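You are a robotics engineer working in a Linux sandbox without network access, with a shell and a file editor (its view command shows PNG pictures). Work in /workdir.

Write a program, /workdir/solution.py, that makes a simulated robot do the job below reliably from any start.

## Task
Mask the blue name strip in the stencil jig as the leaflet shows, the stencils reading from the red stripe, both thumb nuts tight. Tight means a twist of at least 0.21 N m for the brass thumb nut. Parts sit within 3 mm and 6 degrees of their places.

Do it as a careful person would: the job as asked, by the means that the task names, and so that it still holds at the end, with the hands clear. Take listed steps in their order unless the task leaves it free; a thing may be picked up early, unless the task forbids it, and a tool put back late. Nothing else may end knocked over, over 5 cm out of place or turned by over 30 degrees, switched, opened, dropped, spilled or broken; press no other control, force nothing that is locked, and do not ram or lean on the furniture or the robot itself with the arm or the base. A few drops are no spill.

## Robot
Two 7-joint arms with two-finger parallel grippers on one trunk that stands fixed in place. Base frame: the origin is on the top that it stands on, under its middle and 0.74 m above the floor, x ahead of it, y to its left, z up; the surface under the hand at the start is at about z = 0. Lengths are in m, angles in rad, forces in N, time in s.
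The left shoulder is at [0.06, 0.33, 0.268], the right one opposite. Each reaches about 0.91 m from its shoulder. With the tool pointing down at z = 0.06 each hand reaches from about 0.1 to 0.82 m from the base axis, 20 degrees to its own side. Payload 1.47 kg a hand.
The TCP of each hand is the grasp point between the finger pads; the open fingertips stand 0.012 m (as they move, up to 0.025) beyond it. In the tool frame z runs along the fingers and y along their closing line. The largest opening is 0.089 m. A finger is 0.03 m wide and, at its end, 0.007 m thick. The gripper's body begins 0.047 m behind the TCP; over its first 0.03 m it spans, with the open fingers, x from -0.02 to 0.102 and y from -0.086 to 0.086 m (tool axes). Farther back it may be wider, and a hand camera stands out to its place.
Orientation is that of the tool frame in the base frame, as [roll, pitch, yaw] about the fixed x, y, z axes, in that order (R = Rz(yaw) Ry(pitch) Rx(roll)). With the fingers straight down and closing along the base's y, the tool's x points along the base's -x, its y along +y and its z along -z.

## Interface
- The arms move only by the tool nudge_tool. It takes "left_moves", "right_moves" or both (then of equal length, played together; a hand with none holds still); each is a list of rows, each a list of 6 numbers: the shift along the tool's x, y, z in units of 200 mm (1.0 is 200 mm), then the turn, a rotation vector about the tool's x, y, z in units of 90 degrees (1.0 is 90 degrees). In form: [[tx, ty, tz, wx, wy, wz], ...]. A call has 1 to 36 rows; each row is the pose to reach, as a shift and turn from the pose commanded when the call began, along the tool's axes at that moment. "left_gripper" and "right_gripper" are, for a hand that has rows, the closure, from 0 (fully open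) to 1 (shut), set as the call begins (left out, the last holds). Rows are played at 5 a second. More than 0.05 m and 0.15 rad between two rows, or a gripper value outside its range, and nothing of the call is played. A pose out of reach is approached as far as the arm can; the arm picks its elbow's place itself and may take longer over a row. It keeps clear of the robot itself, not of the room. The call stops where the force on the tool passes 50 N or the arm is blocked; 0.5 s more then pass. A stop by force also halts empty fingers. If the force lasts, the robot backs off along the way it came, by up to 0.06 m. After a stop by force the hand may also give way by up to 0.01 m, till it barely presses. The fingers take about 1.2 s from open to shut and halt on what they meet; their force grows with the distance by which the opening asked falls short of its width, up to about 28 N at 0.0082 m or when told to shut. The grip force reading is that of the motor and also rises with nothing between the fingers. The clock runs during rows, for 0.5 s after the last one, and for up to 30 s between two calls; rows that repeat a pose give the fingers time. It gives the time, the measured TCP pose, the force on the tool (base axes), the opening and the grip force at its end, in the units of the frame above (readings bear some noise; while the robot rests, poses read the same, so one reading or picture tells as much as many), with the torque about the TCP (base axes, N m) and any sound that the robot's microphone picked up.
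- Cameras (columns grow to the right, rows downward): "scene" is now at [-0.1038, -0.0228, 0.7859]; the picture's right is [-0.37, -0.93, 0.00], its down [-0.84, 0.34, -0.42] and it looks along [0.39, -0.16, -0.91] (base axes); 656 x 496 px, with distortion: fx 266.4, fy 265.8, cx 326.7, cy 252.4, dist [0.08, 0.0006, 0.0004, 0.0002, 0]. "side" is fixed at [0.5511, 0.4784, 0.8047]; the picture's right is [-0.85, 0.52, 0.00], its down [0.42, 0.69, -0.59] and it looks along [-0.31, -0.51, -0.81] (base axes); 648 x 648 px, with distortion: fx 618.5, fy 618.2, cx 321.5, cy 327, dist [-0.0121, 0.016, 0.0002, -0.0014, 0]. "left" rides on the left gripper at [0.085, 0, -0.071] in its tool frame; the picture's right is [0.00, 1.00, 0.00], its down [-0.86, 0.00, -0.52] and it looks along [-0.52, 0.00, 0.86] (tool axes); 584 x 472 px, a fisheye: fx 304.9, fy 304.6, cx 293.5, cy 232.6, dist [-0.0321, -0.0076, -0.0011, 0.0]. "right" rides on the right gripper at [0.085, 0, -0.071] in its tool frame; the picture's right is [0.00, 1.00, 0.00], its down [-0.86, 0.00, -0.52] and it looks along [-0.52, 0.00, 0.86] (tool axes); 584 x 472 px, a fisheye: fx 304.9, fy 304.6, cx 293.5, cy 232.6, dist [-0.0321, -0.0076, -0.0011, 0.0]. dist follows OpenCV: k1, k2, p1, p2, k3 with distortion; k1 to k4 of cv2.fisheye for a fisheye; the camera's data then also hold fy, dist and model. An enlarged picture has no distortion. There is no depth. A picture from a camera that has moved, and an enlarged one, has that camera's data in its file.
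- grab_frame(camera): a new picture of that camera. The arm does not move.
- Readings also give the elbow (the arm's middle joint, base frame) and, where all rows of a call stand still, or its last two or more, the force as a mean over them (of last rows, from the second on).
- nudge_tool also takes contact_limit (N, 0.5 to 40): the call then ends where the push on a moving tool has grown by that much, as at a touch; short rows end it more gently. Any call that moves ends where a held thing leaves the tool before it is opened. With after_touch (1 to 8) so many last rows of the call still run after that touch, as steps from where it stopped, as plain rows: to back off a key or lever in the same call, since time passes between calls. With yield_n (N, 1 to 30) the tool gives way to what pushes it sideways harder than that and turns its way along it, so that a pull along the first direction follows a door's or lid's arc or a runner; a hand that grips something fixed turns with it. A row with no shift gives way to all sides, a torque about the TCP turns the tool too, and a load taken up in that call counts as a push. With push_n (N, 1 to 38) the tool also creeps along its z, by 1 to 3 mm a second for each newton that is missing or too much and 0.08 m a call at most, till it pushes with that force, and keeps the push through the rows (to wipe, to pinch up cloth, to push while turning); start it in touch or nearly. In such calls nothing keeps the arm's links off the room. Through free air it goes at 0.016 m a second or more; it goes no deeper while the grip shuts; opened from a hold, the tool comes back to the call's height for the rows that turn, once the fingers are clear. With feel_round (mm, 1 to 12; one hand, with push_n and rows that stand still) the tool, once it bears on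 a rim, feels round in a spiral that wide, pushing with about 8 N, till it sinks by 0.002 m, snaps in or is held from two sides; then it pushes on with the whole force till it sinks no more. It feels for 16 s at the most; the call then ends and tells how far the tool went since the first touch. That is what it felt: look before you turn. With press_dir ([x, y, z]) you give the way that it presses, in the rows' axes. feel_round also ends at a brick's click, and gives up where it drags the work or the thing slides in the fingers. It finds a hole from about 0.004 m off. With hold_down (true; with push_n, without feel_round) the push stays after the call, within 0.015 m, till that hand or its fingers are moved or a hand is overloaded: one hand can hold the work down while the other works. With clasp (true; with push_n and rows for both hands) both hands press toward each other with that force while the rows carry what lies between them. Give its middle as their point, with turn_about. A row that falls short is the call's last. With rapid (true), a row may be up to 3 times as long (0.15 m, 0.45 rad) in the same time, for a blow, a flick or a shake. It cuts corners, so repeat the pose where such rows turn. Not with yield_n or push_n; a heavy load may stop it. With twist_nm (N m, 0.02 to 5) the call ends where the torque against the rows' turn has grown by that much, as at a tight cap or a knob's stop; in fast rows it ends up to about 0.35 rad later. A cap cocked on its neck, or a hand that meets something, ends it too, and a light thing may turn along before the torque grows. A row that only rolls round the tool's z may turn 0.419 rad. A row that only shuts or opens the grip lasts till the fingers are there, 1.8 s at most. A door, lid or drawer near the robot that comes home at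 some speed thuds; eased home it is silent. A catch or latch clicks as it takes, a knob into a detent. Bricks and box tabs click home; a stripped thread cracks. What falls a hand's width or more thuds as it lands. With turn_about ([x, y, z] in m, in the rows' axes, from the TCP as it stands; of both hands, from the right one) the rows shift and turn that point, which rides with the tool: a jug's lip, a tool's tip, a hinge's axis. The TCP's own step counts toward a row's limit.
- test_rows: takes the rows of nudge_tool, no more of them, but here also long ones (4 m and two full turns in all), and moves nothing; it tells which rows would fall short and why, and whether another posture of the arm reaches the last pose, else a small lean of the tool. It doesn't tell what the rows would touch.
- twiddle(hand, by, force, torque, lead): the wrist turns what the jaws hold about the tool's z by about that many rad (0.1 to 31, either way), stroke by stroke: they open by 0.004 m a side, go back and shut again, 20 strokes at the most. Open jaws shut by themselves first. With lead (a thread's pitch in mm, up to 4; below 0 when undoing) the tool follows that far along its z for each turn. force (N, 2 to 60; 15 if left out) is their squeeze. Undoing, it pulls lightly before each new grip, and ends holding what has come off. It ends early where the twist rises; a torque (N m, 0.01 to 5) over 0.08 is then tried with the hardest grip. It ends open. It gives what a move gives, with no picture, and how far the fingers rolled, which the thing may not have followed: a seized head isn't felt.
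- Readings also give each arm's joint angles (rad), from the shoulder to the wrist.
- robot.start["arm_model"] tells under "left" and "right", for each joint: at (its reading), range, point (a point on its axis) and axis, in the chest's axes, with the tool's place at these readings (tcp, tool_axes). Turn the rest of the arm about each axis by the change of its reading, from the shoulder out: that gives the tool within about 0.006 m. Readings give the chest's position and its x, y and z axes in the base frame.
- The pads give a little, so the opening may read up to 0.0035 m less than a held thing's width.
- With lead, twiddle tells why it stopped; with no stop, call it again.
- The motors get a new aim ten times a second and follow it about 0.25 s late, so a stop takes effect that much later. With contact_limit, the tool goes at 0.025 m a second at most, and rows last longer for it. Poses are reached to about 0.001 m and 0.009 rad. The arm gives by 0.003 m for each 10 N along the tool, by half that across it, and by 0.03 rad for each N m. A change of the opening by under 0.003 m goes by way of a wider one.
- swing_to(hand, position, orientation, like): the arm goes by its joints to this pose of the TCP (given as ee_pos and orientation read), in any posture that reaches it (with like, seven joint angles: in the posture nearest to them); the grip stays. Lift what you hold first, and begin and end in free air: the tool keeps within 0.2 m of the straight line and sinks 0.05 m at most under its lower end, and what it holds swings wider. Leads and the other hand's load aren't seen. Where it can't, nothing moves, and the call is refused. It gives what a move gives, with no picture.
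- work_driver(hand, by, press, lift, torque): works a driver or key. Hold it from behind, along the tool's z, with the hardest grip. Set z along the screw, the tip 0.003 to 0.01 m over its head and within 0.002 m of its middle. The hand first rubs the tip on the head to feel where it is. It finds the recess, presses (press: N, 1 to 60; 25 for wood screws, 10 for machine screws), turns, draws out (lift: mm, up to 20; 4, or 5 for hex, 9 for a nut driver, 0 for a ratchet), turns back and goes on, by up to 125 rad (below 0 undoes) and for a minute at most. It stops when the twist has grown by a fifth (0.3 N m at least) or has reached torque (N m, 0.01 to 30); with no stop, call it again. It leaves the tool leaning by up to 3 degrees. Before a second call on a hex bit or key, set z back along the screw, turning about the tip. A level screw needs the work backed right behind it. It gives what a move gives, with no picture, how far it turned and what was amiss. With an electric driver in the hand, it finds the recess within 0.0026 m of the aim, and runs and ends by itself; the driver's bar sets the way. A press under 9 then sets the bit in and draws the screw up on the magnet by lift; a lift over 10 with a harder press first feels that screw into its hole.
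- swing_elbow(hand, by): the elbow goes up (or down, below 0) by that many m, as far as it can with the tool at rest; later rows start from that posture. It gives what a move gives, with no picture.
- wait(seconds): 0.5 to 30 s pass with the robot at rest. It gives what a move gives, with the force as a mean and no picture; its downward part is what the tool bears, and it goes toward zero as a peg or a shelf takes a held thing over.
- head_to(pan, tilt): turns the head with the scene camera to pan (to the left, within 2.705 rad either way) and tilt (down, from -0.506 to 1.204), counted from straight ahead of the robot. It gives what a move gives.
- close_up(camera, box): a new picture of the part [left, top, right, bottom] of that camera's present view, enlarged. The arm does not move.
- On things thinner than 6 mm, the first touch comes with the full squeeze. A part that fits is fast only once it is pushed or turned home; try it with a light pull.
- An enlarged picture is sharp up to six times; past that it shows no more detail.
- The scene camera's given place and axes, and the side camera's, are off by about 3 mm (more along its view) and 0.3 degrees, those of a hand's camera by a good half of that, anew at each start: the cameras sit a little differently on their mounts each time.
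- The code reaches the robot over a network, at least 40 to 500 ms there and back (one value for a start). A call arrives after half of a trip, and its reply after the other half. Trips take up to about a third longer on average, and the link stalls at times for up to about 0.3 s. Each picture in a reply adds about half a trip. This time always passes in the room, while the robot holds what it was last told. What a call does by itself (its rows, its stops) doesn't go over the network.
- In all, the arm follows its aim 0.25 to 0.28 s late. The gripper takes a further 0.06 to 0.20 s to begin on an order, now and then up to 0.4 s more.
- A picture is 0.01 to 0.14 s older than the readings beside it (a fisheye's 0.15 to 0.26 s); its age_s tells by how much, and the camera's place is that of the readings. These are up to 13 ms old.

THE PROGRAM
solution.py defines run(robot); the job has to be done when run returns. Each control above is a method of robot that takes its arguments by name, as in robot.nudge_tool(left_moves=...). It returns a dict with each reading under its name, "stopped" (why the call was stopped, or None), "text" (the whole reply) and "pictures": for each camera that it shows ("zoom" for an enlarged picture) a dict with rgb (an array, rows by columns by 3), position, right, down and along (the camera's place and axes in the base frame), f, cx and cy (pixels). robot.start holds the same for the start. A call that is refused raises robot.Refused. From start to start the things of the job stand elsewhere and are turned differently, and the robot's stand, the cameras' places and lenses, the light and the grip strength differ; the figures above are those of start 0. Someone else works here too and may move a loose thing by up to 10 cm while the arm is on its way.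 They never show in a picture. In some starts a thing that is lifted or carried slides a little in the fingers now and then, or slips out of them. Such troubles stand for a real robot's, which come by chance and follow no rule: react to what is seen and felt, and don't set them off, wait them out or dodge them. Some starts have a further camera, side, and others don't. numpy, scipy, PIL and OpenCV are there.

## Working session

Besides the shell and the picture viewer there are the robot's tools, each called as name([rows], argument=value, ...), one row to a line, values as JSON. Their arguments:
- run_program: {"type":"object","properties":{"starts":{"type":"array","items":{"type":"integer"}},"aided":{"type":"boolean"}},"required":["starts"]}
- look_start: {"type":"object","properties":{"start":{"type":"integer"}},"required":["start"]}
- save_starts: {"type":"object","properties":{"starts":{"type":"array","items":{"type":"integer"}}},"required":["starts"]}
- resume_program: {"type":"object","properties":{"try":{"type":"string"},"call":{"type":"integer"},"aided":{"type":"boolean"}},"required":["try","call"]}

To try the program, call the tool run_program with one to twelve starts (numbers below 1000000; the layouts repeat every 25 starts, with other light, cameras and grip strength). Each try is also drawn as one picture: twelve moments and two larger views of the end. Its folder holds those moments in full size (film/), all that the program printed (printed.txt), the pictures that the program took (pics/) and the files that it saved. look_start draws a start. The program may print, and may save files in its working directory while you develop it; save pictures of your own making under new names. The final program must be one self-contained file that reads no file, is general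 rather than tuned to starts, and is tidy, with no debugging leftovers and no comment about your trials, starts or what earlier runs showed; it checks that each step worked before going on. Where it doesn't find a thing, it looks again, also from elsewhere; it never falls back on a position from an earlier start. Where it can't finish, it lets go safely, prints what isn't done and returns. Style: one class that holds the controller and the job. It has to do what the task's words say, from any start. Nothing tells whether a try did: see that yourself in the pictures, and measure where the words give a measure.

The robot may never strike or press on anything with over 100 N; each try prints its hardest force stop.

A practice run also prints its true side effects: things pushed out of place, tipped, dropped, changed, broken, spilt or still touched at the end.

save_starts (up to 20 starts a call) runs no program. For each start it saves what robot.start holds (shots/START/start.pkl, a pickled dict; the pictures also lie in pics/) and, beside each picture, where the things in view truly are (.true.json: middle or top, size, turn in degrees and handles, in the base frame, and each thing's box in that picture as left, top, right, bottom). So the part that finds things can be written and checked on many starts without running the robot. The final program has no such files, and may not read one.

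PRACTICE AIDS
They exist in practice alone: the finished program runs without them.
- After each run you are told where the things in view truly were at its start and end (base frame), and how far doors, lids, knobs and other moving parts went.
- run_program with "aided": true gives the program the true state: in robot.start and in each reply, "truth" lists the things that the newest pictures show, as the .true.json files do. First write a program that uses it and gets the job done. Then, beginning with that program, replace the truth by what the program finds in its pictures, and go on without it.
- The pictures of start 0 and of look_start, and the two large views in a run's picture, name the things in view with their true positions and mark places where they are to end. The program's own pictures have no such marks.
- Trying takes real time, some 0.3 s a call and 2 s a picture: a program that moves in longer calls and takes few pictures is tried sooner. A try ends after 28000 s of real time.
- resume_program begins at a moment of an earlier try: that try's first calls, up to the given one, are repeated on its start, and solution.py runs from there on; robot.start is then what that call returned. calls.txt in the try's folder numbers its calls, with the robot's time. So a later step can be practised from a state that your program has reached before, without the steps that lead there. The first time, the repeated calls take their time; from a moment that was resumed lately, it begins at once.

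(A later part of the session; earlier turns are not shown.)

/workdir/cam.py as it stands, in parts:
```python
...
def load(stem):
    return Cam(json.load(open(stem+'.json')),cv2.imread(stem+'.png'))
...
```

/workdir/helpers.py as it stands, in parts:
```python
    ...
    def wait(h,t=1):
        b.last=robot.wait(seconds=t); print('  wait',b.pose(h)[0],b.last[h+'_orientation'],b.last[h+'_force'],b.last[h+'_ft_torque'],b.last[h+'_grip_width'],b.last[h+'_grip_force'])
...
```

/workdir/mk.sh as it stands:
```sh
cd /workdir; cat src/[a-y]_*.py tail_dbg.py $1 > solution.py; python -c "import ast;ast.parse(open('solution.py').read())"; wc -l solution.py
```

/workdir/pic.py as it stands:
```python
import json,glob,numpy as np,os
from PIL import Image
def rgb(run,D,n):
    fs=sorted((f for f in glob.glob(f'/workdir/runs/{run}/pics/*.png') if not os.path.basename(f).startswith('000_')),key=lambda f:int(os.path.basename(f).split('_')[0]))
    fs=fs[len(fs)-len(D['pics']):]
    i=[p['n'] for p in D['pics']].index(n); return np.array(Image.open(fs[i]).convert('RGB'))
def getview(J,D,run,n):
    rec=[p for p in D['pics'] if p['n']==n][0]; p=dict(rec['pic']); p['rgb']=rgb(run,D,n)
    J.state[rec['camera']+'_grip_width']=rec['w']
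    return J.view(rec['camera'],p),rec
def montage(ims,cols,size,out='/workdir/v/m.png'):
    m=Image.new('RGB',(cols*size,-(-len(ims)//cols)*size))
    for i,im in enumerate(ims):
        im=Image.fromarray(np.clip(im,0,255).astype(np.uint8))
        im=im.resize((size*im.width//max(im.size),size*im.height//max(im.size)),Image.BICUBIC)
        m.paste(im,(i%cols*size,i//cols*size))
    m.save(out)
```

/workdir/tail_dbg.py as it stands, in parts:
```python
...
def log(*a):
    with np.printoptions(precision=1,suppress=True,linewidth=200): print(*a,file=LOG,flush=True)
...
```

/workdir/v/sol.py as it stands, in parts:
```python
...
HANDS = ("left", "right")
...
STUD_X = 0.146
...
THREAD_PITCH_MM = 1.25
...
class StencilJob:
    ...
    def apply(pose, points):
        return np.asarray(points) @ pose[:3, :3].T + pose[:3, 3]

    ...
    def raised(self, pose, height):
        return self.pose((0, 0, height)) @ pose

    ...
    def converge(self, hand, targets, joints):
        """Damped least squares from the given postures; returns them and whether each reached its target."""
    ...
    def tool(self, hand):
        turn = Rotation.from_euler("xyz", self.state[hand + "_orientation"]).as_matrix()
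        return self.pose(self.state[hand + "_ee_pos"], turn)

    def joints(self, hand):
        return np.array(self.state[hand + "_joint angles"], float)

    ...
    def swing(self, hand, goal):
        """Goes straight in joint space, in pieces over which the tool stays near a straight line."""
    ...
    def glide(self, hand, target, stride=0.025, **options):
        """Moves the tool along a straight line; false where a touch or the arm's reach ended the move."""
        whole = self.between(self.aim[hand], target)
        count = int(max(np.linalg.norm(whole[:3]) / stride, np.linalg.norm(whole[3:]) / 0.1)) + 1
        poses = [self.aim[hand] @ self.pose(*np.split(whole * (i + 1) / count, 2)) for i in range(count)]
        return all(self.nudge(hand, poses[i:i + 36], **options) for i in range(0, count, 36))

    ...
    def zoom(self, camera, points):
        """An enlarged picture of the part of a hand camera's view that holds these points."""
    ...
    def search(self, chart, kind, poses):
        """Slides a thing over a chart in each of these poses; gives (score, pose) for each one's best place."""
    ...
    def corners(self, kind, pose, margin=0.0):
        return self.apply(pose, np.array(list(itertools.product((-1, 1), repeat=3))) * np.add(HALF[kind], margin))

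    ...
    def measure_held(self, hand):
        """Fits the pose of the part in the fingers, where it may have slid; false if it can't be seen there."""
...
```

View /workdir/v/m.png

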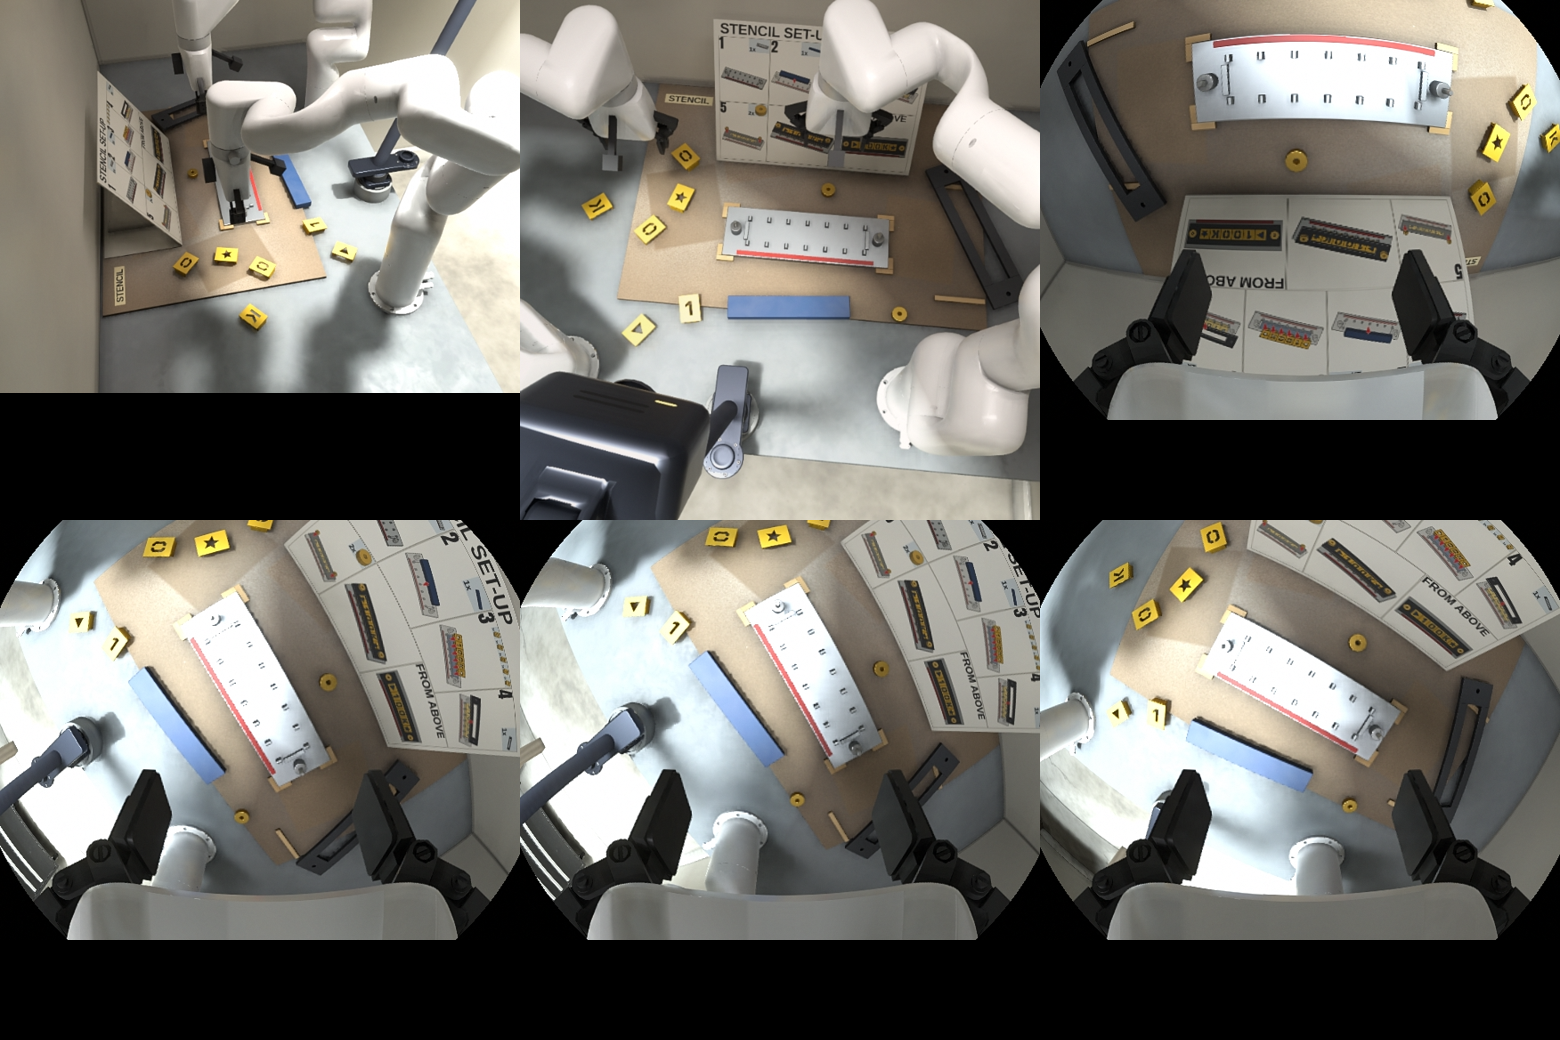

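```bash
cd /workdir; sed -n '/#294 /,/#473 /p' runs/034_start21/log.txt | cut -c1-170; echo; grep -n "" runs/034_start22/log.txt | sed -n '/plan nut/,/#342 /p' | cut -d: -f2- | cut -c1-170
```

```text
#294 t617 wrench [0, 0.45]
#298 t621 shows nut 0.70 [  0.5  -0.3   0.3 -62.6]
#298 t621 attempt nut ok
#298 t621 plan nut left DETOUR 2.11 [ 161.8 -314.     8.9]
#300 t629 swing POSTURE right [-0.6, -0.05, 0.55, 1.75, -0.05, 1.44, -1.36] got [-0.28, -0.04, 0.24, 1.74, -0.06, 1.44, -1.35]
#308 t643 seen nut 0.89 0.96 err [ 0.4 -0.  -0.5] brass tilt 0/0
#308 t643 plan nut left DETOUR 2.18 [ 161.4 -315.     8.5]
#314 t657 shows nut 0.08 [ -3.2   1.2  -0.  -35.8]
#316 t660 grasp FAILED
#316 t660 attempt nut [[0.161, -0.315, 0.009]]
#323 t673 scan right known 10 doubtful []
#323 t673 survey nut:0.78/0.70
#323 t673 plan nut left DETOUR 1.59 [ 168.4 -245.9    9. ]
#329 t692 seen nut 0.87 0.96 err [ 1.   0.3 -0.4] brass tilt 0/0
#329 t692 plan nut left DETOUR 1.02 [ 168.  -244.7    8.6]
#333 t701 shows nut 0.78 [ 0.6  0.3  0.9 -1. ]
#336 t707 lifted [0.1, -0.1, -0.2] 27.8
#340 t713 held 0.84 n1 [-0.1  0.4 -0.1] [-31.9 -14.  -75.6] err [-0.5 -0.2  0.6] brass tilt 1/0 w 0.0293
#342 t718 lowered 0.9 [0.9 1.  0. ] [ 1. -2.  1.]
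#346 t722 attempt nut ok
#346 t722 plan nut left direct 0.15 [ 253.5 -208.7   17.6]
#349 t726 seen nut 0.79 0.93 err [ 0.2  0.5 -0.4] brass tilt 0/0
#349 t726 plan nut left direct 0.06 [ 253.2 -208.5   17.6]
#353 t731 shows nut 0.71 [ 0.4 -0.   0.1 -0.7]
#356 t737 lifted [0.8, 1.1, -0.1] 28.0
#360 t740 held 0.75 n18 [ 0.   0.2 -0. ] [23.6 -2.3 15. ] err [0.2 0.6 0.2] brass tilt 1/0 w 0.0287
#362 t745 lowered 0.7 [ 1.1 -0.9 -3.4] [-4. -4.  2.]
  #363 STOP twiddle the grip shut on nothing
#363 t777 twiddle 24.0 [ 0.1 -0.8  1.3] [0. 0. 0.]
#367 t781 shows nut 0.16 [  0.   -2.   -0.  -74.5]
#367 t781 tighten FAILED
#367 t781 attempt nut [[0.374, -0.258, 0.0]]
#375 t797 scan right known 10 doubtful []
#375 t797 survey nut:0.74/0.77
#375 t797 plan nut right DETOUR 1.35 [ 364.4 -262.8   66.2]
#378 t803 seen nut 0.85 0.83 err [ 0.4 -0.8 -0.2] brass tilt 47/47
#378 t803 plan nut right DETOUR 1.11 [ 364.4 -262.8   65.8]
#382 t810 shows nut 0.88 [ 0.  -0.4  0.4 -0.7]
#385 t816 lifted [-1.1, 0.6, 3.4] 6.2
  #386 STOP nudge_tool stopped in row 2 (right hand): the held thing left the tool; the commanded pose is now the measured one
#386 t817 lift FAILED
#386 t817 attempt nut [[0.365, -0.264, 0.0]]
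#391 t823 scan right known 9 doubtful [[0.37, -0.27, 0.08]]
#399 t830 swing POSTURE right [1.12, 0.09, -0.0, 1.51, -0.02, 1.29, 0.07] got [0.94, 0.1, 0.19, 1.5, -0.04, 1.29, 0.08]
#400 t830 scan right known 9 doubtful []
#410 t837 scan right known 9 doubtful [[0.37, -0.27, 0.08]]
#420 t845 scan right known 9 doubtful [[0.38, -0.29, 0.02]]
#430 t853 scan right known 10 doubtful []
#430 t853 survey nut:0.83/0.83
#430 t853 plan nut right DETOUR 1.23 [ 366.8 -265.1   65.9]
#433 t860 seen nut 0.83 0.84 err [ 0.2 -0.6 -0. ] brass tilt 46/46
#433 t860 plan nut right DETOUR 1.08 [ 366.2 -264.6   66. ]
#437 t868 shows nut 0.85 [-0.2 -0.4  0.3 -8.6]
#440 t874 lifted [0.0, -0.6, 0.4] 27.4
#443 t877 held 0.78 n18 [-0.9  0.3 -0. ] [ 1.3 16.9  6.5] err [-0.7 -0.1 -0.4] brass tilt 18/17 w 0.0299
#445 t882 lowered 0.0 [-0.3 -0.6  0.4] [1. 1. 1.]
#449 t886 attempt nut ok
#449 t886 plan nut right direct 0.53 [ 376.2 -410.5   17.6]
#452 t889 seen nut 0.81 0.95 err [-0.5 -0.4 -0.4] brass tilt 1/0
#452 t889 plan nut right direct 0.54 [ 376.5 -410.4   17.6]
#456 t895 shows nut 0.76 [ 1.  -0.   0.6 -3.2]
#459 t902 lifted [-0.5, -1.0, -1.5] 27.9
#463 t905 held 0.78 n18 [-0.4  0.3 -0. ] [-9.4  5.6 -9. ] err [-0.5 -0.2 -0.1] brass tilt 1/1 w 0.0288
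#465 t910 lowered 2.8 [-1.1  0.3  0.8] [1. 2. 0.]
  #466 STOP nudge_tool stopped in row 2 (right hand): it sank and bears again, or is held from two sides; the commanded pose is now t
#466 t916 felt 0.4 [-0.0016, -0.0021, -0.0024]
#467 t980 twiddle 4.0 [ 0.3 -0.1 -0.1] [ 0.  1. -1.]
#468 t1041 twiddle 0.5 [ 0.4  0.  -0.4] [-1. -1.  3.]
  #469 STOP twiddle the twist at the wrist rose to the torque asked for
#469 t1074 twiddle 0.0 [-0.4 -0.2 -0.3] [ 0. -1.  0.]
#473 t1081 wrench [0, 0.45]

#247 t381 plan nut right direct 0.18 [ 476.  -177.1   17.8]
#250 t385 seen nut 0.89 0.96 err [ 1.3 -0.5 -0.4] brass tilt 1/0
#250 t385 plan nut right direct 0.1 [ 478.3 -177.5   17.6]
#254 t391 shows nut 0.74 [ 0.4 -0.1  0.6 -9.4]
#257 t398 lifted [1.0, -0.9, -1.2] 27.8
#261 t402 held 0.69 n18 [-0.5  0.7 -0.4] [ 23.6 -18.1   4.5] err [ 0.4 -0.7  0.3] brass tilt 2/1 w 0.0287
#263 t408 lowered 0.4 [ 1.6  1.2 -4.7] [5. 1. 1.]
#264 t471 twiddle 12.5 [0.9 0.3 0.1] [1. 1. 0.]
#265 t532 twiddle 13.8 [ 0.6 -0.3  0.1] [1. 1. 1.]
#266 t593 twiddle 14.9 [0.4 0.5 0.1] [-1.  1. -3.]
  #267 STOP twiddle the grip shut on nothing
#267 t645 twiddle 24.2 [ 0.2 -0.5  0.8] [1. 0. 3.]
#271 t650 shows nut 0.14 [  2.1   1.4  -0.  -62.2]
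#271 t650 tighten FAILED
#271 t650 attempt nut [[0.372, 0.134, 0.0]]
#280 t662 scan left known 9 doubtful [[0.38, 0.15, 0.07], [0.69, 0.24, 0.02], [0.68, 0.33, 0.02]]
#281 t662 survey nut:0.84/0.93 nut:0.59/0.45
#281 t662 plan nut left DETOUR 3.03 [365.3  88.1  57.4]
#284 t670 seen nut 0.62 0.42 err [-10.3 -73.3  -9.2] brass tilt 95/44
#284 t670 plan nut left DETOUR 3.27 [368.7  62.7  57.8]
#290 t679 shows nut 0.33 [-1.2  0.2 -1.4 -4.4]
#292 t682 grasp FAILED
#292 t682 attempt nut [[0.369, 0.063, 0.058]]
#297 t686 scan left known 10 doubtful []
#297 t686 survey nut:0.84/0.93 nut:0.78/0.95
#297 t686 plan nut left DETOUR 0.88 [378.9 136.4  65.3]
#300 t693 seen nut 0.75 0.88 err [-1.5 -0.4 -1.5] brass tilt 44/44
#300 t693 plan nut left DETOUR 0.88 [377.5 135.6  65.5]
#304 t700 shows nut 0.75 [-0.1 -0.6  2.   3. ]
#307 t707 lifted [-0.1, -0.3, -1.4] 28.1
#310 t710 held 0.57 n18 [-2.7  0.2 -0. ] [  0.2 -77.2  20.7] err [-2.7 -0.2 -2.5] brass tilt 4/0 w 0.0297
#312 t715 lowered -1.5 [ 0.1  0.2 -1.6] [ 0.  0. -2.]
#316 t719 attempt nut ok
#316 t719 plan nut left direct 0.16 [436.3 290.4  18. ]
#319 t722 seen nut 0.74 0.92 err [ 0.4  0.2 -0.2] brass tilt 2/0
#319 t722 plan nut left direct 0.12 [436.4 291.2  17.8]
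#325 t730 shows nut 0.70 [-0.2 -0.4 -0.  -6.2]
#328 t737 lifted [0.2, -0.6, -0.6] 28.0
#332 t740 held 0.72 n18 [-1.4  0.1 -0. ] [-17.2 -61.6  -2.3] err [-0.2  0.7 -0.3] brass tilt 4/2 w 0.0289
#334 t745 lowered 2.8 [ 0.3 -0.3  0.4] [1. 2. 2.]
  #335 STOP nudge_tool stopped in row 2 (left hand): it sank and bears again, or is held from two sides; the commanded pose is now th
#335 t753 felt 0.3 [-0.0028, 0.001, -0.0026]
#336 t816 twiddle 4.2 [-0.3  0.2  0.1] [ 2. -2.  2.]
#337 t878 twiddle 0.4 [-0.6 -0.4  0. ] [ 3.  0. -3.]
  #338 STOP twiddle the twist at the wrist rose to the torque asked for
#338 t912 twiddle -0.7 [-0.4 -0.3  0.4] [0. 2. 3.]
#342 t919 wrench [0, 0.4]
#346 t922 plan nut left direct 0.81 [136.2  -9.5   8.7]
#349 t926 seen nut 0.71 0.89 err [-0.3  0.1 -0.2] brass tilt 2/0
#349 t926 plan nut left direct 0.74 [136.7  -9.9   8.8]
#353 t932 shows nut 0.69 [ 0.  -0.1 -0.1 -4.4]
#356 t938 lifted [-0.4, -0.2, -0.5] 27.7
#360 t942 held 0.73 n18 [-0.8  0.2  0. ] [-1.  -8.3  0.9] err [0.2 0.1 0.2] brass tilt 0/2 w 0.0287
#362 t948 lowered 2.6 [0.  0.4 0.6] [-1.  0.  1.]
  #363 STOP nudge_tool stopped in row 2 (left hand): it sank and bears again, or is held from two sides; the commanded pose is now th
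#363 t954 felt -0.0 [-0.0005, -0.0001, -0.0023]
#364 t1018 twiddle 4.4 [0.6 0.1 0.1] [ 0.  1. -1.]
#365 t1079 twiddle 1.9 [ 0.   0.5 -0.5] [-1.  1.  2.]
  #366 STOP twiddle the twist at the wrist rose to the torque asked for
#366 t1112 twiddle 1.0 [ 0.1 -0.6  0. ] [ 0. -3. -4.]
#386 t1133 wrench [0, 0.33, 0.14, 0.2, 0.1, -0.09, 0.32, 0.27, 0.17, 0.11, -0.02, 0.38, 0.28, 0.17, 0.12, 0.11, 0.36, 0.27]
#390 t1137 shows nut 0.64 [  0.6   0.1   0.3 122. ]
#390 t1137 attempt nut ok
```

```bash
cd /workdir; cat > t34.py <<'EOF'
import glob,re
for f in sorted(glob.glob('runs/0[23]*_start*/log.txt')):
    L=open(f).read().split('\n')
    for i,l in enumerate(L):
        if ' twiddle ' in l and 'STOP' not in l:
            prev=[x for x in L[:i] if x.startswith('#')]
            if ' twiddle ' in prev[-1] or 'wrench' in prev[-1] or 'lowered' not in prev[-1]+prev[-2]: continue
            j=-1 if 'lowered' in prev[-1] else -2
            held=[x for x in prev if ' held ' in x][-1]
            tw=[]
            for x in L[i:]:
                if x.startswith('#') and ' twiddle ' in x: tw.append(x.split()[3])
                elif x.startswith('#'): break
            print(f[5:-8][:16].ljust(16),re.search(r'err \[.*?\]',held).group(0).ljust(22) if 'err' in held else '',held.split('tilt')[-1].split('w')[0].ljust(6),prev[j].split('lowered')[1].ljust(42),(prev[-1].split('felt')[1].replace('0.00','.') if j==-2 else '').ljust(26),tw)
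EOF
python t34.py | sort -k1,1 | awk '{print}' > /tmp/o.txt; wc -l /tmp/o.txt; grep -v -E "\] +-?[0-9.]+ (\[|None)" /tmp/o.txt | cut -c1-150 | sed 's/  */ /g'; echo; grep -c -E "\] +-?[0-9.]+ (\[|None)" /tmp/o.txt
```

```text
84 /tmp/o.txt
025_start0 err [-0.7 -0.4 0.1] 1/1 0.4 [0.4 0.1 0.6] [ 1. -4. 2.] ['3.0', '0.0', '-0.9']
025_start1 err [ 0.4 -0.7 0.8] 2/2 0.4 [-0.2 0.5 0.4] [ 0. 4. -2.] ['4.7', '2.1', '1.7']
025_start1 err [ 0.5 -0.5 0. ] 1/0 0.3 [ 0.3 -0.5 -1.1] [-5. 3. 4.] ['6.0', '3.2', '2.0']
025_start19 err [0.7 0.2 0.7] 1/0 0.4 [-0.1 -0.1 0.7] [-1. -8. 1.] ['4.8', '1.7', '1.8']
025_start2 err [-0.2 -0.9 -0.2] 2/0 0.1 [ 0. -0.1 0.4] [-4. -3. 0.] ['3.4', '-0.2', '-1.2']
025_start4 err [-0.5 -0. -0.1] 1/2 0.2 [0.5 0.3 1.9] [-1. 2. 1.] ['4.1', '1.1', '0.6']
025_start6 err [ 0.4 -0.4 -0. ] 2/3 0.9 [0.5 0.5 0.5] [-7. -2. -2.] ['2.8', '0.1', '-0.2']
025_start6 err [-0.6 -1.5 -0.2] 1/1 0.4 [0.6 0.2 0.9] [2. 2. 3.] ['3.8', '1.1', '0.2']
025_start9 err [-0.2 0.8 0.4] 2/1 0.6 [ 0.1 0.3 -0.1] [0. 5. 2.] ['4.4', '1.9', '1.2']
025_start9 err [-0.5 0.3 -0.5] 1/0 0.3 [-0.1 -0.5 0.9] [ 0. -1. 3.] ['6.5', '4.9', '4.0']
027_start11 err [ 0.5 -0.4 -0.2] 2/1 0.2 [-0.3 0.5 0.7] [1. 1. 4.] ['5.4', '3.3', '3.1']
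027_start11 err [-0.5 -0.2 0.5] 1/0 0.2 [-1. 0.1 -0.3] [1. 0. 2.] ['4.0', '1.5', '1.2']
027_start3003 err [ 0.5 -0.3 0.1] 2/1 0.3 [ 0.1 -0.5 1. ] [-6. -5. -1.] ['5.0', '3.5', '2.6']
027_start40005 err [-0.3 0.5 -0.3] 1/0 0.4 [-0.5 -0.2 1.4] [3. 2. 1.] ['4.8', '2.2', '1.3']
027_start50010 err [-0.2 -1. -0.2] 3/1 0.5 [ 0.7 -0.7 0.1] [ 0. 1. -3.] ['4.5', '1.5', '0.7']
027_start7 err [ 0. -0.4 -0. ] 2/1 0.4 [ 0.4 -0.3 1.1] [-4. -4. -2.] ['5.8', '3.9', '2.7']
027_start7 err [-0.6 0.4 -0.7] 3/1 0.4 [-0.1 0.3 0.9] [-1. 8. -4.] ['3.9', '0.5', '-0.2']
027_start8 err [-0.1 -0. -0.2] 1/0 0.2 [-0.5 0.2 -0.8] [ 3. -4. -2.] ['3.1', '-0.1', '-0.9']
027_start8 err [0. 0.6 0.1] 2/1 0.7 [-0.3 0.1 -0.1] [ 1. -4. 3.] ['5.3', '2.6', '1.5']
027_start98 err [-0.3 -1. 0.3] 1/3 0.6 [-0.4 -1.1 -1.9] [-5. -4. -6.] ['4.5', '2.3', '1.0']
027_start98 err [-0.6 -0.4 0.7] 1/1 0.3 [-0.9 0.4 -0.1] [ 1. 1. -1.] ['4.3', '0.9', '-0.3']
028_start13 err [-0.2 -0.4 0.6] 2/2 0.9 [0.5 0.1 0.8] [ 1. 6. -4.] ['4.0', '-0.1', '-0.5']
028_start15 err [ 0.3 0.5 -0.4] 1/0 0.4 [-1.3 0.3 -0.8] [-1. -4. 6.] ['6.1', '3.9', '3.1']
028_start15 err [-0.8 -0.3 0.3] 1/1 0.5 [ 0.3 -0.1 -0.4] [1. 5. 1.] ['3.4', '0.0', '-0.4']
028_start21 err [ 0.1 -1. -0.2] 1/1 0.6 [ 0. -0.7 1.1] [ 1. 5. -1.] ['3.8', '0.6', '-0.7']
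028_start21 err [-0.6 -1. -3.4] 0/180 -0.2 [-0.3 -0.2 -0.3] [-1. -1. 0.] ['14.0']
028_start22 err [ 1. -0.2 0.3] 1/3 0.9 [ 0.1 -1.1 1. ] [ 2. -2. 0.] ['5.1', '1.9', '1.3']
028_start42 err [-0.9 0.9 0.5] 1/0 0.2 [ 1.1 0.1 -2.4] [-6. 0. 1.] ['7.9', '6.0', '4.7']
028_start800016 err [ 0.6 -0.5 0.1] 2/0 0.5 [-0.3 -0.7 -0.5] [1. 0. 2.] ['4.4', '0.9', '-0.1']
028_start900020 err [ 2.1 0.5 -3.7] 1/180 -0.3 [-0.1 0.6 0.3] [-5. -1. 0.] ['5.4']
028_start999024 err [ 2.6 -1.5 -2. ] 1/180 0.8 [0. 0.2 0.6] [ 0. -1. -1.] ['6.7']
028_start999024 err [-0.9 -0.2 -5.8] 1/176 0.1 [ 1. -0.7 0.3] [ 0. -1. 3.] ['13.9']
031_start12 err [-0.4 -0. 1. ] 0/2 0.5 [-0.3 -0.1 0.3] [-2. 0. -1.] ['4.7', '1.9', '1.2']
031_start13 err [-0.1 -0.8 0. ] 2/2 0.4 [-0.1 -0.1 0.1] [-3. 1. 1.] ['3.1', '-0.0', '-1.8']
031_start13 err [-0.3 -0.4 -0.7] 1/0 0.1 [-0.5 0. -0.4] [ 0. 1. -1.] ['4.1', '2.0', '1.4']
031_start17 err [ 0.1 -0.9 0.1] 2/1 0.4 [-0.6 -0.7 0.1] [-1. 3. 0.] ['3.5', '-0.8', '-1.6']
031_start17 err [-0. -1. 0.5] 0/1 0.4 [ 1.1 -0.2 -1.6] [-1. 0. -2.] ['3.4', '1.3', '-0.3']
031_start18 err [-0.1 -0.8 -0.2] 1/1 0.5 [-0.3 0.2 0.8] [ 6. -1. 1.] ['7.0', '5.5', '5.3']
031_start42 err [-1.3 0.7 0.4] 2/2 0.7 [ 0.1 -0.1 0.6] [ 0. 1. -1.] ['5.9', '5.5', '4.8']
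031_start800016 err [-0.8 1.9 -1.7] 0/0 0.9 [-0.6 0.9 0.3] [-1. 0. -2.] ['5.0', '2.7', '1.3']
031_start800016 err [0.2 0.9 0.2] 2/1 0.5 [ 0.4 -0.6 0.7] [-1. 5. 0.] ['4.1', '0.3', '-0.3']
031_start900020 err [ 0.6 -0.6 -0.1] 1/1 0.2 [-0.4 -1. 0.1] [1. 5. 2.] ['3.3', '0.1', '-1.0']
031_start999024 err [ 0.3 -0.3 0.1] 2/1 0.4 [-0.9 0.4 -0.3] [-2. -2. 0.] ['4.0', '2.1', '1.4']
031_start999024 err [-0.2 -0.3 0.3] 1/0 0.2 [-0.3 1.4 0. ] [ 0. 1. -5.] ['2.9', '-0.8', '-1.4']
034_start13 err [ 0.7 -1.2 -0.6] 2/1 0.6 [ 0.5 0.6 -2.8] [-1. -1. -2.] ['4.9', '1.2', '0.5']
034_start13 err [-0.5 -0.3 -0.2] 1/0 0.2 [0.6 0. 0. ] [ 0. -1. -2.] ['3.7', '2.5', '2.0']
034_start15 err [ 0.2 -0.2 -0. ] 2/1 0.4 [-0.6 -0.3 1.4] [-2. -3. -4.] ['4.4', '0.9', '0.2']
034_start15 err [-0.1 -0.4 0.1] 1/0 0.5 [ 1.2 -0.4 -1.8] [-8. 0. -1.] ['3.8', '0.6', '0.3']
034_start17 err [ 0.7 -0.1 0.3] 2/1 0.4 [ 1.1 -0.4 -0.6] [-6. 1. -3.] ['3.8', '-0.5', '-0.8']
034_start17 err [ 0.7 -1.1 -0.2] 1/1 0.3 [-0.1 -0.8 -0.2] [-4. -3. -2.] ['3.8', '0.6', '-0.3']
034_start18 err [-0.7 0.4 -0.1] 1/1 0.4 [ 0.4 0.1 -0.6] [ 2. 3. -1.] ['4.8', '2.7', '2.3']
034_start20 err [ 0.1 -0.9 0.5] 1/1 0.3 [ 0.7 -0.8 -3.1] [-2. -2. 1.] ['3.8', '-0.2', '-1.3']
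034_start21 err [0.2 0.6 0.2] 1/0 0.7 [ 1.1 -0.9 -3.4] [-4. -4. 2.] ['24.0']
034_start22 err [ 0.4 -0.7 0.3] 2/1 0.4 [ 1.6 1.2 -4.7] [5. 1. 1.] ['12.5', '13.8', '14.9', '24.2']
034_start38 err [ 0.8 -0.6 0.3] 2/1 0.3 [ 0.9 -2.7 0.7] [-3. 3. 0.] ['2.6', '-0.2', '-0.8']

29
```

```bash
cd /workdir; cat x5.py | head -30; cat > x6.py <<'EOF'

RESUME=('034_start22',263)
def main(J):
    hand=[h for h in HANDS if J.held[h]][0]
    def tr(tag):
        t=min([t for t in J.robot.truth if 'nut' in t['name']],key=lambda t:np.linalg.norm(np.array(t['centre'])-J.tool(hand)[:3,3]))
        log(tag,np.array(t['centre'])*1000,t['tilt'],'tool',J.tool(hand)[:3,3]*1000,J.state[hand+'_force'],J.state[hand+'_grip_width'],'stud',J.apply(J.jig,(-STUD_X,0,0))*1000)
    log(J.held[hand]['in_hand'][:3]*1000)
    J.measure_held(hand); tr('now'); log(J.held[hand]['in_hand'][:3]*1000)
    J.state=J.robot.wait(seconds=1); log(J.state['text'][:900])
    J.state=J.robot.twiddle(hand=hand,by=1.5,lead=THREAD_PITCH_MM,torque=0.15); log(J.state['stopped'])
    J.zoom(hand,J.corners('nut',J.tool(hand)@J.held[hand]['in_hand'],0.012)); tr('after 1.5')
    J.state=J.robot.twiddle(hand=hand,by=4,lead=THREAD_PITCH_MM,torque=0.15); log(J.state['stopped'])
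    J.zoom(hand,J.corners('nut',J.tool(hand)@J.held[hand]['in_hand'],0.012)); tr('after 5.5')
    J.state=J.robot.twiddle(hand=hand,by=8,lead=THREAD_PITCH_MM,torque=0.15); log(J.state['stopped'])
    J.zoom(hand,J.corners('nut',J.tool(hand)@J.held[hand]['in_hand'],0.012)); tr('after 13.5')
EOF
sh mk.sh x6.py; sed -n 255,268p runs/034_start22/calls.txt
```

```text
RESUME=('031_start13',372)
def main(J):
    h='right'; rng=np.random.default_rng(0); foot=J.arms[h]['foot']; out=[]; units=np.repeat([0.2,np.pi/2],3)
    for i in range(260):
        a=rng.uniform(0.2,1.4); rad=np.array([np.cos(a),np.sin(a),0]); b=a+rng.uniform(-0.8,0.8); s=rng.uniform(0.3,0.9)
        z=np.array([-np.sin(s)*np.cos(b),-np.sin(s)*np.sin(b),-np.cos(s)]); y=np.cross(z,(0,0,1.)); y/=np.linalg.norm(y); y*=rng.choice([1,-1])
        tip=foot+rad*rng.uniform(0.075,0.125)+(0,0,rng.uniform(0.008,0.03)); T=J.pose(tip-0.0244*z,np.c_[np.cross(y,z),y,z])
        q,c=J.postures(h,[T])
        if not np.isfinite(c.min()): continue
        rows=[(J.between(J.aim[h],P)/units).tolist() for P in (T@J.pose((0,0,-0.06)),T)]
        try: r=J.robot.test_rows(right_moves=rows)
        except J.robot.Refused as e: continue
        out.append((T,q[0,c[0].argmin()],r['text']))
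    pickle.dump(out,open('probe.pkl','wb')); print(len(out))
1642 solution.py
255 394.4 s nudge_tool
256 396.1 s nudge_tool
257 397.5 s nudge_tool
258 398.5 s nudge_tool
259 400.7 s swing_to
260 402.3 s nudge_tool
261 402.7 s close_up
262 404.2 s nudge_tool
263 407.7 s nudge_tool
264 471.1 s twiddle
265 531.8 s twiddle
266 592.9 s twiddle
267 645.2 s twiddle
268 646.8 s nudge_tool
```

resume_program(try="034_start22", call=263, aided=true)

```text
start 22: the program ran to its end; ended at 476 s after 8 calls; force stops 0; side effects: none; picture: runs/035_start22/film.png
truly, at the start (base frame, m): blue name strip middle [0.229, -0.024, 0.019], turned -88.0 degrees; arrow stencil middle [0.206, 0.219, 0.015], turned -88.0 degrees; one stencil middle [0.216, 0.332, 0.015], turned -59.0 degrees; zero stencil middle [0.21, 0.151, 0.015], turned 92.0 degrees; zero stencil middle [0.434, 0.329, 0.019], turned 12.0 degrees; letter stencil middle [0.348, 0.341, 0.019], turned 156.0 degrees; star stencil middle [0.383, 0.43, 0.01], turned -103.0 degrees; black clamp frame middle [0.331, -0.322, 0.02], turned 179.0 degrees; brass thumb nut middle [0.137, -0.01, 0.009], turned 113.0 degrees; brass thumb nut middle [0.477, -0.177, 0.018], turned -116.0 degrees; stencil leaflet middle [0.636, -0.01, 0.142], turned -90.0 degrees; stencil work board middle [0.472, -0.01, 0.009], turned -90.0 degrees; stencil jig middle [0.372, -0.01, 0.036], turned -90.0 degrees
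truly, at the end (base frame, m): blue name strip middle [0.372, -0.01, 0.031], turned -90.0 degrees; arrow stencil middle [0.373, 0.09, 0.033], turned -90.0 degrees; one stencil middle [0.372, 0.05, 0.033], turned -90.0 degrees; zero stencil middle [0.372, 0.01, 0.033], turned 90.0 degrees; zero stencil middle [0.373, -0.03, 0.033], turned -90.0 degrees; letter stencil middle [0.373, -0.07, 0.033], turned -90.0 degrees; star stencil middle [0.373, -0.11, 0.033], turned -90.0 degrees; black clamp frame middle [0.373, -0.01, 0.048], turned -90.0 degrees; brass thumb nut middle [0.137, -0.01, 0.009], turned 113.0 degrees; brass thumb nut middle [0.372, 0.137, 0.067], turned -158.0 degrees; stencil jig middle [0.372, -0.009, 0.036], turned -90.0 degrees; stencil work board middle [0.472, -0.01, 0.009], turned -90.0 degrees; stencil leaflet middle [0.636, -0.01, 0.142], turned -90.0 degrees
seated 8 t 475 calls 271
```

```bash
cd /workdir; cat runs/035_start22/log.txt; python - <<'EOF'
from pic import *
import glob
fs=sorted(glob.glob('runs/035_start22/pics/*zoom*.png'))[-4:]; print(fs)
montage([np.array(Image.open(f).convert('RGB')) for f in fs],4,380)
EOF
```

```text
[[ 495.8  868.2   17.9   -1. ]
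 [ 867.9 -496.1   23.6    0.7]
 [  29.4    3.8 -999.6   21.2]]
#264 t0 held 0.73 n18 [-0.7  0.  -0. ] [-3.5 -5.4 -4.7] err [ 0.2 -1.2 -0.7] brass tilt 0/0 w 0.0289
now [373. 137.  72.] 0 tool [372.5 137.   90.4] [1.1, 0.4, -4.4] 0.0289 stud [373.  136.5  -0. ]
[[ 499.7  865.9   23.4   -1.7]
 [ 865.7 -500.1   20.1    0.8]
 [  29.1   10.2 -999.5   21.1]]
time_s: 410.2
left_ee_pos: [-0.0709, 0.3764, 0.647]
left_orientation: [3.14, -0.004, 2.798]
left_force: [0.0, 0.4, 0.0]
left_mean force: [-0.14, -0.16, 0.0]
left_ft_torque: [-0.02, 0.01, -0.02]
left_grip_width: 0.0888
left_grip_force: 0.0
left_joint angles: [-2.677, -0.353, -0.045, 0.904, -0.026, 2.587, 0.056]
left_elbow: [0.1036, 0.307, 0.5624]
right_ee_pos: [0.3722, 0.1375, 0.0924]
right_orientation: [3.122, -0.019, 1.054]
right_force: [0.0, -0.7, -1.2]
right_mean force: [0.0, 0.12, -0.59]
right_ft_torque: [0.05, -0.02, 0.0]
right_grip_width: 0.0289
right_grip_force: 27.4
right_joint angles: [0.96, 0.45, 0.031, 1.854, -0.044, 0.817, -0.037]
right_elbow: [0.1585, -0.1867, 0.5078]
chest position: [-0.0001, 0.0, 0.2679]
chest axes: [[1.0, 0.0, 0.0], [0.0, 1.0, 0.0], [0.0, 0.0, 1.0]]
None
after 1.5 [373. 137.  69.] 0 tool [371.7 137.4  92.5] [0.2, -0.2, 0.6] 0.0442 stud [373.  136.5  -0. ]
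None
after 5.5 [373. 137.  68.] 0 tool [372.4 137.5  91.5] [0.2, -0.1, -0.2] 0.0442 stud [373.  136.5  -0. ]
None
after 13.5 [372. 137.  67.] 0 tool [372.7 136.8  90.2] [-0.2, -0.5, 0.2] 0.0442 stud [373.  136.5  -0. ]
['runs/035_start22/pics/306_zoom.png', 'runs/035_start22/pics/310_zoom.png', 'runs/035_start22/pics/313_zoom.png', 'runs/035_start22/pics/316_zoom.png']
```

View /workdir/v/m.png

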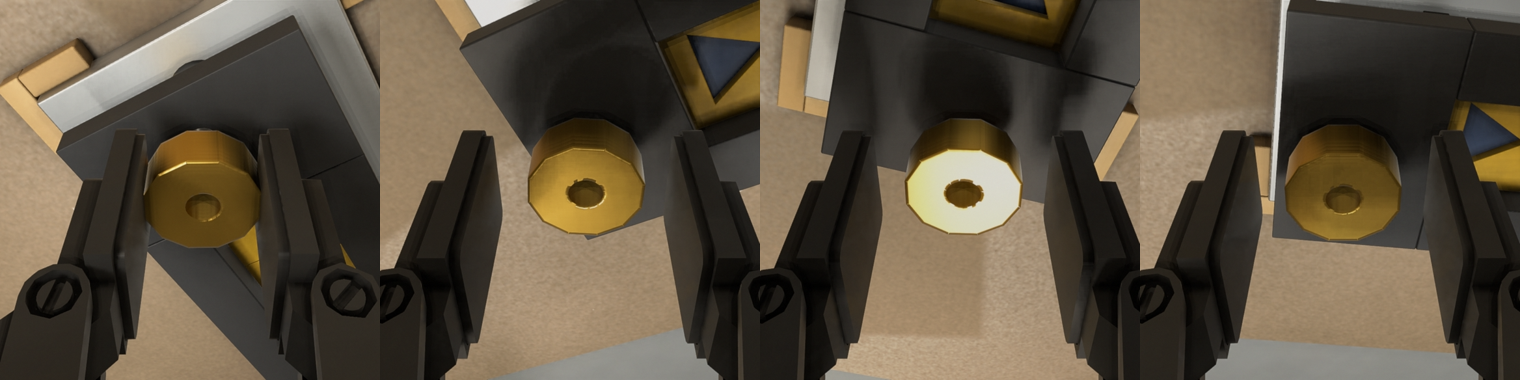

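```bash
cd /workdir; for s in 18 24 16; do echo "== $s"; grep -E " lowered | attempt |felt" runs/034_start$s/log.txt | cut -c1-80 | awk '{$2="";print}' ; done | head -90
```

```text
== 18
#63  lowered 1.0 [-0.6 0.1 0.6] [-5. 3. -5.]
#67  attempt strip ok
#83  lowered 3.3 [-0.5 -1.3 -0.5] [ 0. -1. 0.]
#87  lowered -0.0 [-0.1 -1.2 0.4] [-7. -1. -3.]
#91  attempt arrow ok
#108  lowered 0.5 [-0.6 -2.5 1.2] [-7. -3. -4.]
#112  attempt one ok
#129  lowered 0.2 [-0.3 -0.1 1.3] [-4. 0. -1.]
#133  attempt zero ok
#149  lowered 0.3 [-0.5 0.2 1.1] [-4. 0. 1.]
#153  attempt zero ok
#172  lowered 3.0 [-0.4 0.1 0.4] [ 0. -1. 2.]
#176  lowered 4.0 [0. 1.4 0.4] [ 4. 2. -2.]
#180  lowered 6.2 [0.5 0.2 0.3] [6. 1. 1.]
#184  lowered 3.9 [0.9 1.7 0.3] [ 2. 4. -1.]
#188  lowered 6.0 [-0.3 0.3 -0.8] [ 3. 3. -1.]
#192  lowered 0.2 [0.6 3.5 1.7] [10. 0. -7.]
#196  attempt letter ok
#217  lowered 3.1 [-0.6 -1.2 1.1] [-1. -3. -1.]
#221  lowered 3.0 [ 0.3 -0.8 0.9] [ 0. -3. -4.]
#225  lowered 2.3 [ 0.4 -0.3 -0.4] [-1. -3. -2.]
#229  attempt star ok
#254  lowered 0.1 [-0.7 -0.3 0.9] [1. 3. 2.]
#258  attempt frame ok
#282  lowered 3.0 [-0.7 0.5 0.8] [-1. 1. 0.]
#283  felt 0.4 [-0.0018, -0.0004, -0.0025]
#294  attempt nut ok
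#310  lowered 0.4 [ 0.4 0.1 -0.6] [ 2. 3. -1.]
#326  attempt nut ok
== 24
#98  lowered 0.6 [ 0.2 0.7 -0.2] [-15. 5. -2.]
#102  attempt strip ok
#127  lowered 0.8 [ 0.1 1.8 -0.9] [-1. 1. -1.]
#131  attempt arrow ok
#148  lowered 2.7 [-0.6 -0.3 1.7] [-2. 0. 1.]
#152  lowered 0.0 [-0.4 -0.4 1.7] [-5. 3. -5.]
#156  attempt one ok
#172  lowered 0.6 [0.3 1. 0.8] [-5. -1. 2.]
#176  attempt zero ok
#193  lowered 17.0 [-0.5 0.1 1.1] [-1. 4. -3.]
#197  lowered 3.4 [-0.4 -0.4 1.3] [ 4. -2. 0.]
#201  lowered 0.6 [-0.8 -0.1 0.3] [2. 0. 1.]
#205  attempt zero ok
#221  lowered 0.2 [0.8 0.8 0.4] [-6. -1. -1.]
#225  attempt letter ok
#243  lowered 16.1 [-1.5 0.5 0.4] [ 1. 6. -5.]
#247  lowered -0.0 [-0.4 0.5 0.6] [3. 3. 2.]
#251  attempt star ok
#275  lowered 4.1 [-0.3 0.4 0. ] [-14. 0. -4.]
#279  lowered 0.1 [-0.6 0.5 0.8] [-39. 5. -9.]
#283  attempt frame ok
#306  lowered 2.3 [1.1 0.5 0.6] [2. 3. 0.]
#307  felt 0.3 [-0.0009, 0.001, -0.0001]
#334  attempt nut ok
#347  attempt nut [[0.154, -0.101, 0.0]]
#361  attempt nut [[0.116, -0.208, 0.009]]
#419  lowered 3.1 [-0.1 0.6 0.4] [5. 2. 1.]
#420  felt 0.3 [-0.0014, 0.0024, -0.0028]
#446  attempt nut ok
== 16
#63  lowered 4.2 [ 0.2 0.5 -1.7] [ 3. -2. 4.]
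#67  lowered 9.1 [-1.2 -0.3 0.4] [8. 2. 4.]
#71  lowered 0.9 [-1.7 0.8 1.3] [-1. 1. -7.]
#75  attempt strip ok
#92  lowered 0.2 [0.3 0.3 1.8] [ 5. 3. -1.]
#96  attempt arrow ok
#116  lowered -0.1 [-0.4 0.3 0.1] [ 6. 3. -1.]
#120  attempt one ok
#142  lowered 3.5 [ 0.2 -0.6 0.8] [ 1. -4. 4.]
#146  lowered 3.2 [ 0.5 -2.5 2.1] [-7. -1. -5.]
#150  lowered 2.7 [-0.3 -2.6 0.4] [-4. -1. -4.]
#154  lowered 0.2 [-0.5 -0.5 0.4] [-5. -4. -5.]
#158  attempt zero ok
#175  lowered 0.3 [0.2 0.3 1.4] [-4. 3. 1.]
#179  attempt zero ok
#195  lowered 0.4 [-0.7 -1. 1.2] [ 6. 4. -1.]
#199  attempt letter ok
#219  lowered 0.1 [0.3 0.3 1.3] [6. 2. 0.]
#223  attempt star ok
#253  lowered 0.0 [ 0.1 -0.6 -0.7] [6. 3. 1.]
#257  attempt frame ok
#280  lowered 1.7 [-0.4 -0.6 -0.1] [3. 3. 2.]
#281  felt -1.1 [0.0, -0.0006, -0.0004]
#292  attempt nut ok
#307  lowered 0.3 [ 0.2 -0.2 -0.1] [ 2. -1. 2.]
#311  attempt nut ok
#327  lowered 2.6 [-1.4 0.4 -0.1] [-1. 2. -2.]
#328  felt 0.1 [-0.0004, 0.0015, -0.0026]
#344  attempt nut ok
```

```bash
cd /workdir; cat > t35.py <<'EOF'
import pickle,numpy as np,glob,sys
from scipy.spatial.transform import Rotation as R
np.set_printoptions(precision=1,suppress=True,linewidth=200)
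rows=[]
for d in sorted(glob.glob(f'runs/{sys.argv[1]}_start*')):
    D=pickle.load(open(d+'/data.pkl','rb')); last=None
    for what,i,part,pose in D['ev']:
        if what!='held': continue
        p=D['pics'][i]; aim=D['snaps'][p['n']-1]['aim'][p['camera']]; T=p['tool']
        rep=last is not None and p['n']-last<=5; last=p['n']
        rows.append((d[5:],p['n'],part['name'],rep,(T[:3,3]-aim[:3,3])*1000,R.from_matrix(T[:3,:3]@aim[:3,:3].T).as_rotvec()*1000))
for rep in(False,True):
    E=np.array([r[4] for r in rows if r[3]==rep]); A=np.array([r[5] for r in rows if r[3]==rep])
    print(rep,len(E),'mean',E.mean(0),'sd',E.std(0),'max',np.abs(E).max(0),'rot sd',A.std(0),'max',np.abs(A).max(0))
for r in rows:
    if r[0].endswith('start18') and 165<r[1]<230: print(*r)
EOF
python t35.py 034;  grep -E "\] +-?[0-9.]+ (\[|None)" /tmp/o.txt | sed 's/  */ /g' | awk '{print}' | cut -c1-150 | grep -v "'[0-6]\.[0-9]', '"
```

```text
False 116 mean [-0.   0.  -0.1] sd [0.6 0.4 0.4] max [2.7 1.7 1.6] rot sd [2.1 2.2 2.4] max [5.9 5.9 5.6]
True 35 mean [-0.4  0.2  0.1] sd [0.6 0.9 0.7] max [1.7 2.6 1.5] rot sd [2.7 2.8 3.3] max [7.8 7.3 6.8]
034_start18 170 letter False [-0.1 -0.5  0.6] [-1.1  1.6  0.7]
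034_start18 174 letter True [ 0.3 -1.  -0.3] [-1.6 -1.5 -0.6]
034_start18 178 letter True [-0.4 -0.8  0.8] [0.2 1.3 0.2]
034_start18 182 letter True [-0.7  0.2  1.5] [-0.1  2.6  0.7]
034_start18 186 letter True [-1.7  0.2 -1. ] [-3.6 -6.5  0.3]
034_start18 190 letter True [-0.2 -0.   0.4] [ 1.3  2.3 -0. ]
034_start18 215 star False [-0.1  0.2 -0.2] [-3.1 -0.4 -0.9]
034_start18 219 star True [-0.5  0.1  0.2] [ 2.8 -1.1  6.6]
034_start18 223 star True [-0.2  1.1 -0.5] [-0.2 -1.4  1.2]
```

```bash
cd /workdir; cat > x6.py <<'EOF'

RESUME=('034_start18',169)
def main(J):
    hand=[h for h in HANDS if J.held[h]][0]; rng=np.random.default_rng(0); base=J.raised(J.tool(hand),0.04); E={0:[],1:[]}
    for i in range(32):
        mode=i%2; T=J.pose((*rng.uniform(-0.06,0.03,1),*rng.uniform(-0.1,0.1,1),0))@base
        q,ok=J.converge(hand,T[None],J.joints(hand)[None]); J.swing(hand,q[0]); e=[]
        def note():
            e.append((J.tool(hand)[:3,3]-t[:3,3])*1000)
            if mode: J.aim[hand]=J.tool(hand)
        t=T; note()
        t=J.pose((*rng.uniform(-0.001,0.001,2),0))@T; J.glide(hand,t); note()
        t=J.pose((*rng.uniform(-0.001,0.001,2),-0.011))@t; J.glide(hand,t,0.012,contact_limit=12); note()
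        t=J.raised(t,-0.012); J.glide(hand,t,0.002,contact_limit=8); note()
        t=J.raised(t,-0.012); J.glide(hand,t,0.002,contact_limit=8); note()
        J.state=J.robot.wait(seconds=1); note()
        E[mode].append(e)
    for m in E:
        a=np.array(E[m]); log('mode',m); log(str(np.sqrt((a**2).mean(0)).round(2).tolist())); log(str(np.abs(a).max(0).round(1).tolist())); log(a[:6,:,:2].reshape(6,-1))
EOF
sh mk.sh x6.py
```

```text
1645 solution.py
```

resume_program(try="034_start18", call=169, aided=true)

```text
start 18: the program ran to its end; ended at 530 s after 192 calls; force stops 0; side effects: stencil tile5 is still touched; picture: runs/036_start18/film.png
truly, at the start (base frame, m): blue name strip middle [0.177, 0.057, 0.016], turned -58.0 degrees; arrow stencil middle [0.477, -0.074, 0.019], turned -175.0 degrees; one stencil middle [0.216, 0.322, 0.019], turned 175.0 degrees; zero stencil middle [0.482, 0.064, 0.019], turned 152.0 degrees; zero stencil middle [0.345, 0.213, 0.019], turned -52.0 degrees; letter stencil middle [0.468, 0.375, 0.015], turned -62.0 degrees; star stencil middle [0.3, 0.32, 0.019], turned -34.0 degrees; black clamp frame middle [0.459, -0.381, 0.017], turned -164.0 degrees; brass thumb nut middle [0.132, -0.136, 0.009], turned 53.0 degrees; brass thumb nut middle [0.212, -0.192, 0.018], turned -176.0 degrees; stencil leaflet middle [0.636, -0.01, 0.142], turned -90.0 degrees; stencil work board middle [0.472, -0.01, 0.009], turned -90.0 degrees; stencil jig middle [0.372, -0.01, 0.036], turned -90.0 degrees
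truly, at the end (base frame, m): blue name strip middle [0.372, -0.009, 0.031], turned -90.0 degrees; arrow stencil middle [0.372, 0.091, 0.033], turned -90.0 degrees; one stencil middle [0.372, 0.051, 0.033], turned -90.0 degrees; zero stencil middle [0.372, -0.029, 0.033], turned 90.0 degrees; zero stencil middle [0.372, 0.011, 0.033], turned -90.0 degrees; letter stencil middle [0.346, 0.011, 0.071], turned -90.0 degrees; star stencil middle [0.3, 0.32, 0.019], turned -34.0 degrees; black clamp frame middle [0.459, -0.381, 0.017], turned -164.0 degrees; brass thumb nut middle [0.132, -0.136, 0.009], turned 53.0 degrees; brass thumb nut middle [0.212, -0.192, 0.018], turned -176.0 degrees; stencil jig middle [0.372, -0.01, 0.036], turned -90.0 degrees; stencil work board middle [0.472, -0.01, 0.009], turned -90.0 degrees; stencil leaflet middle [0.636, -0.01, 0.142], turned -90.0 degrees
seated 5 t 530 calls 361
```

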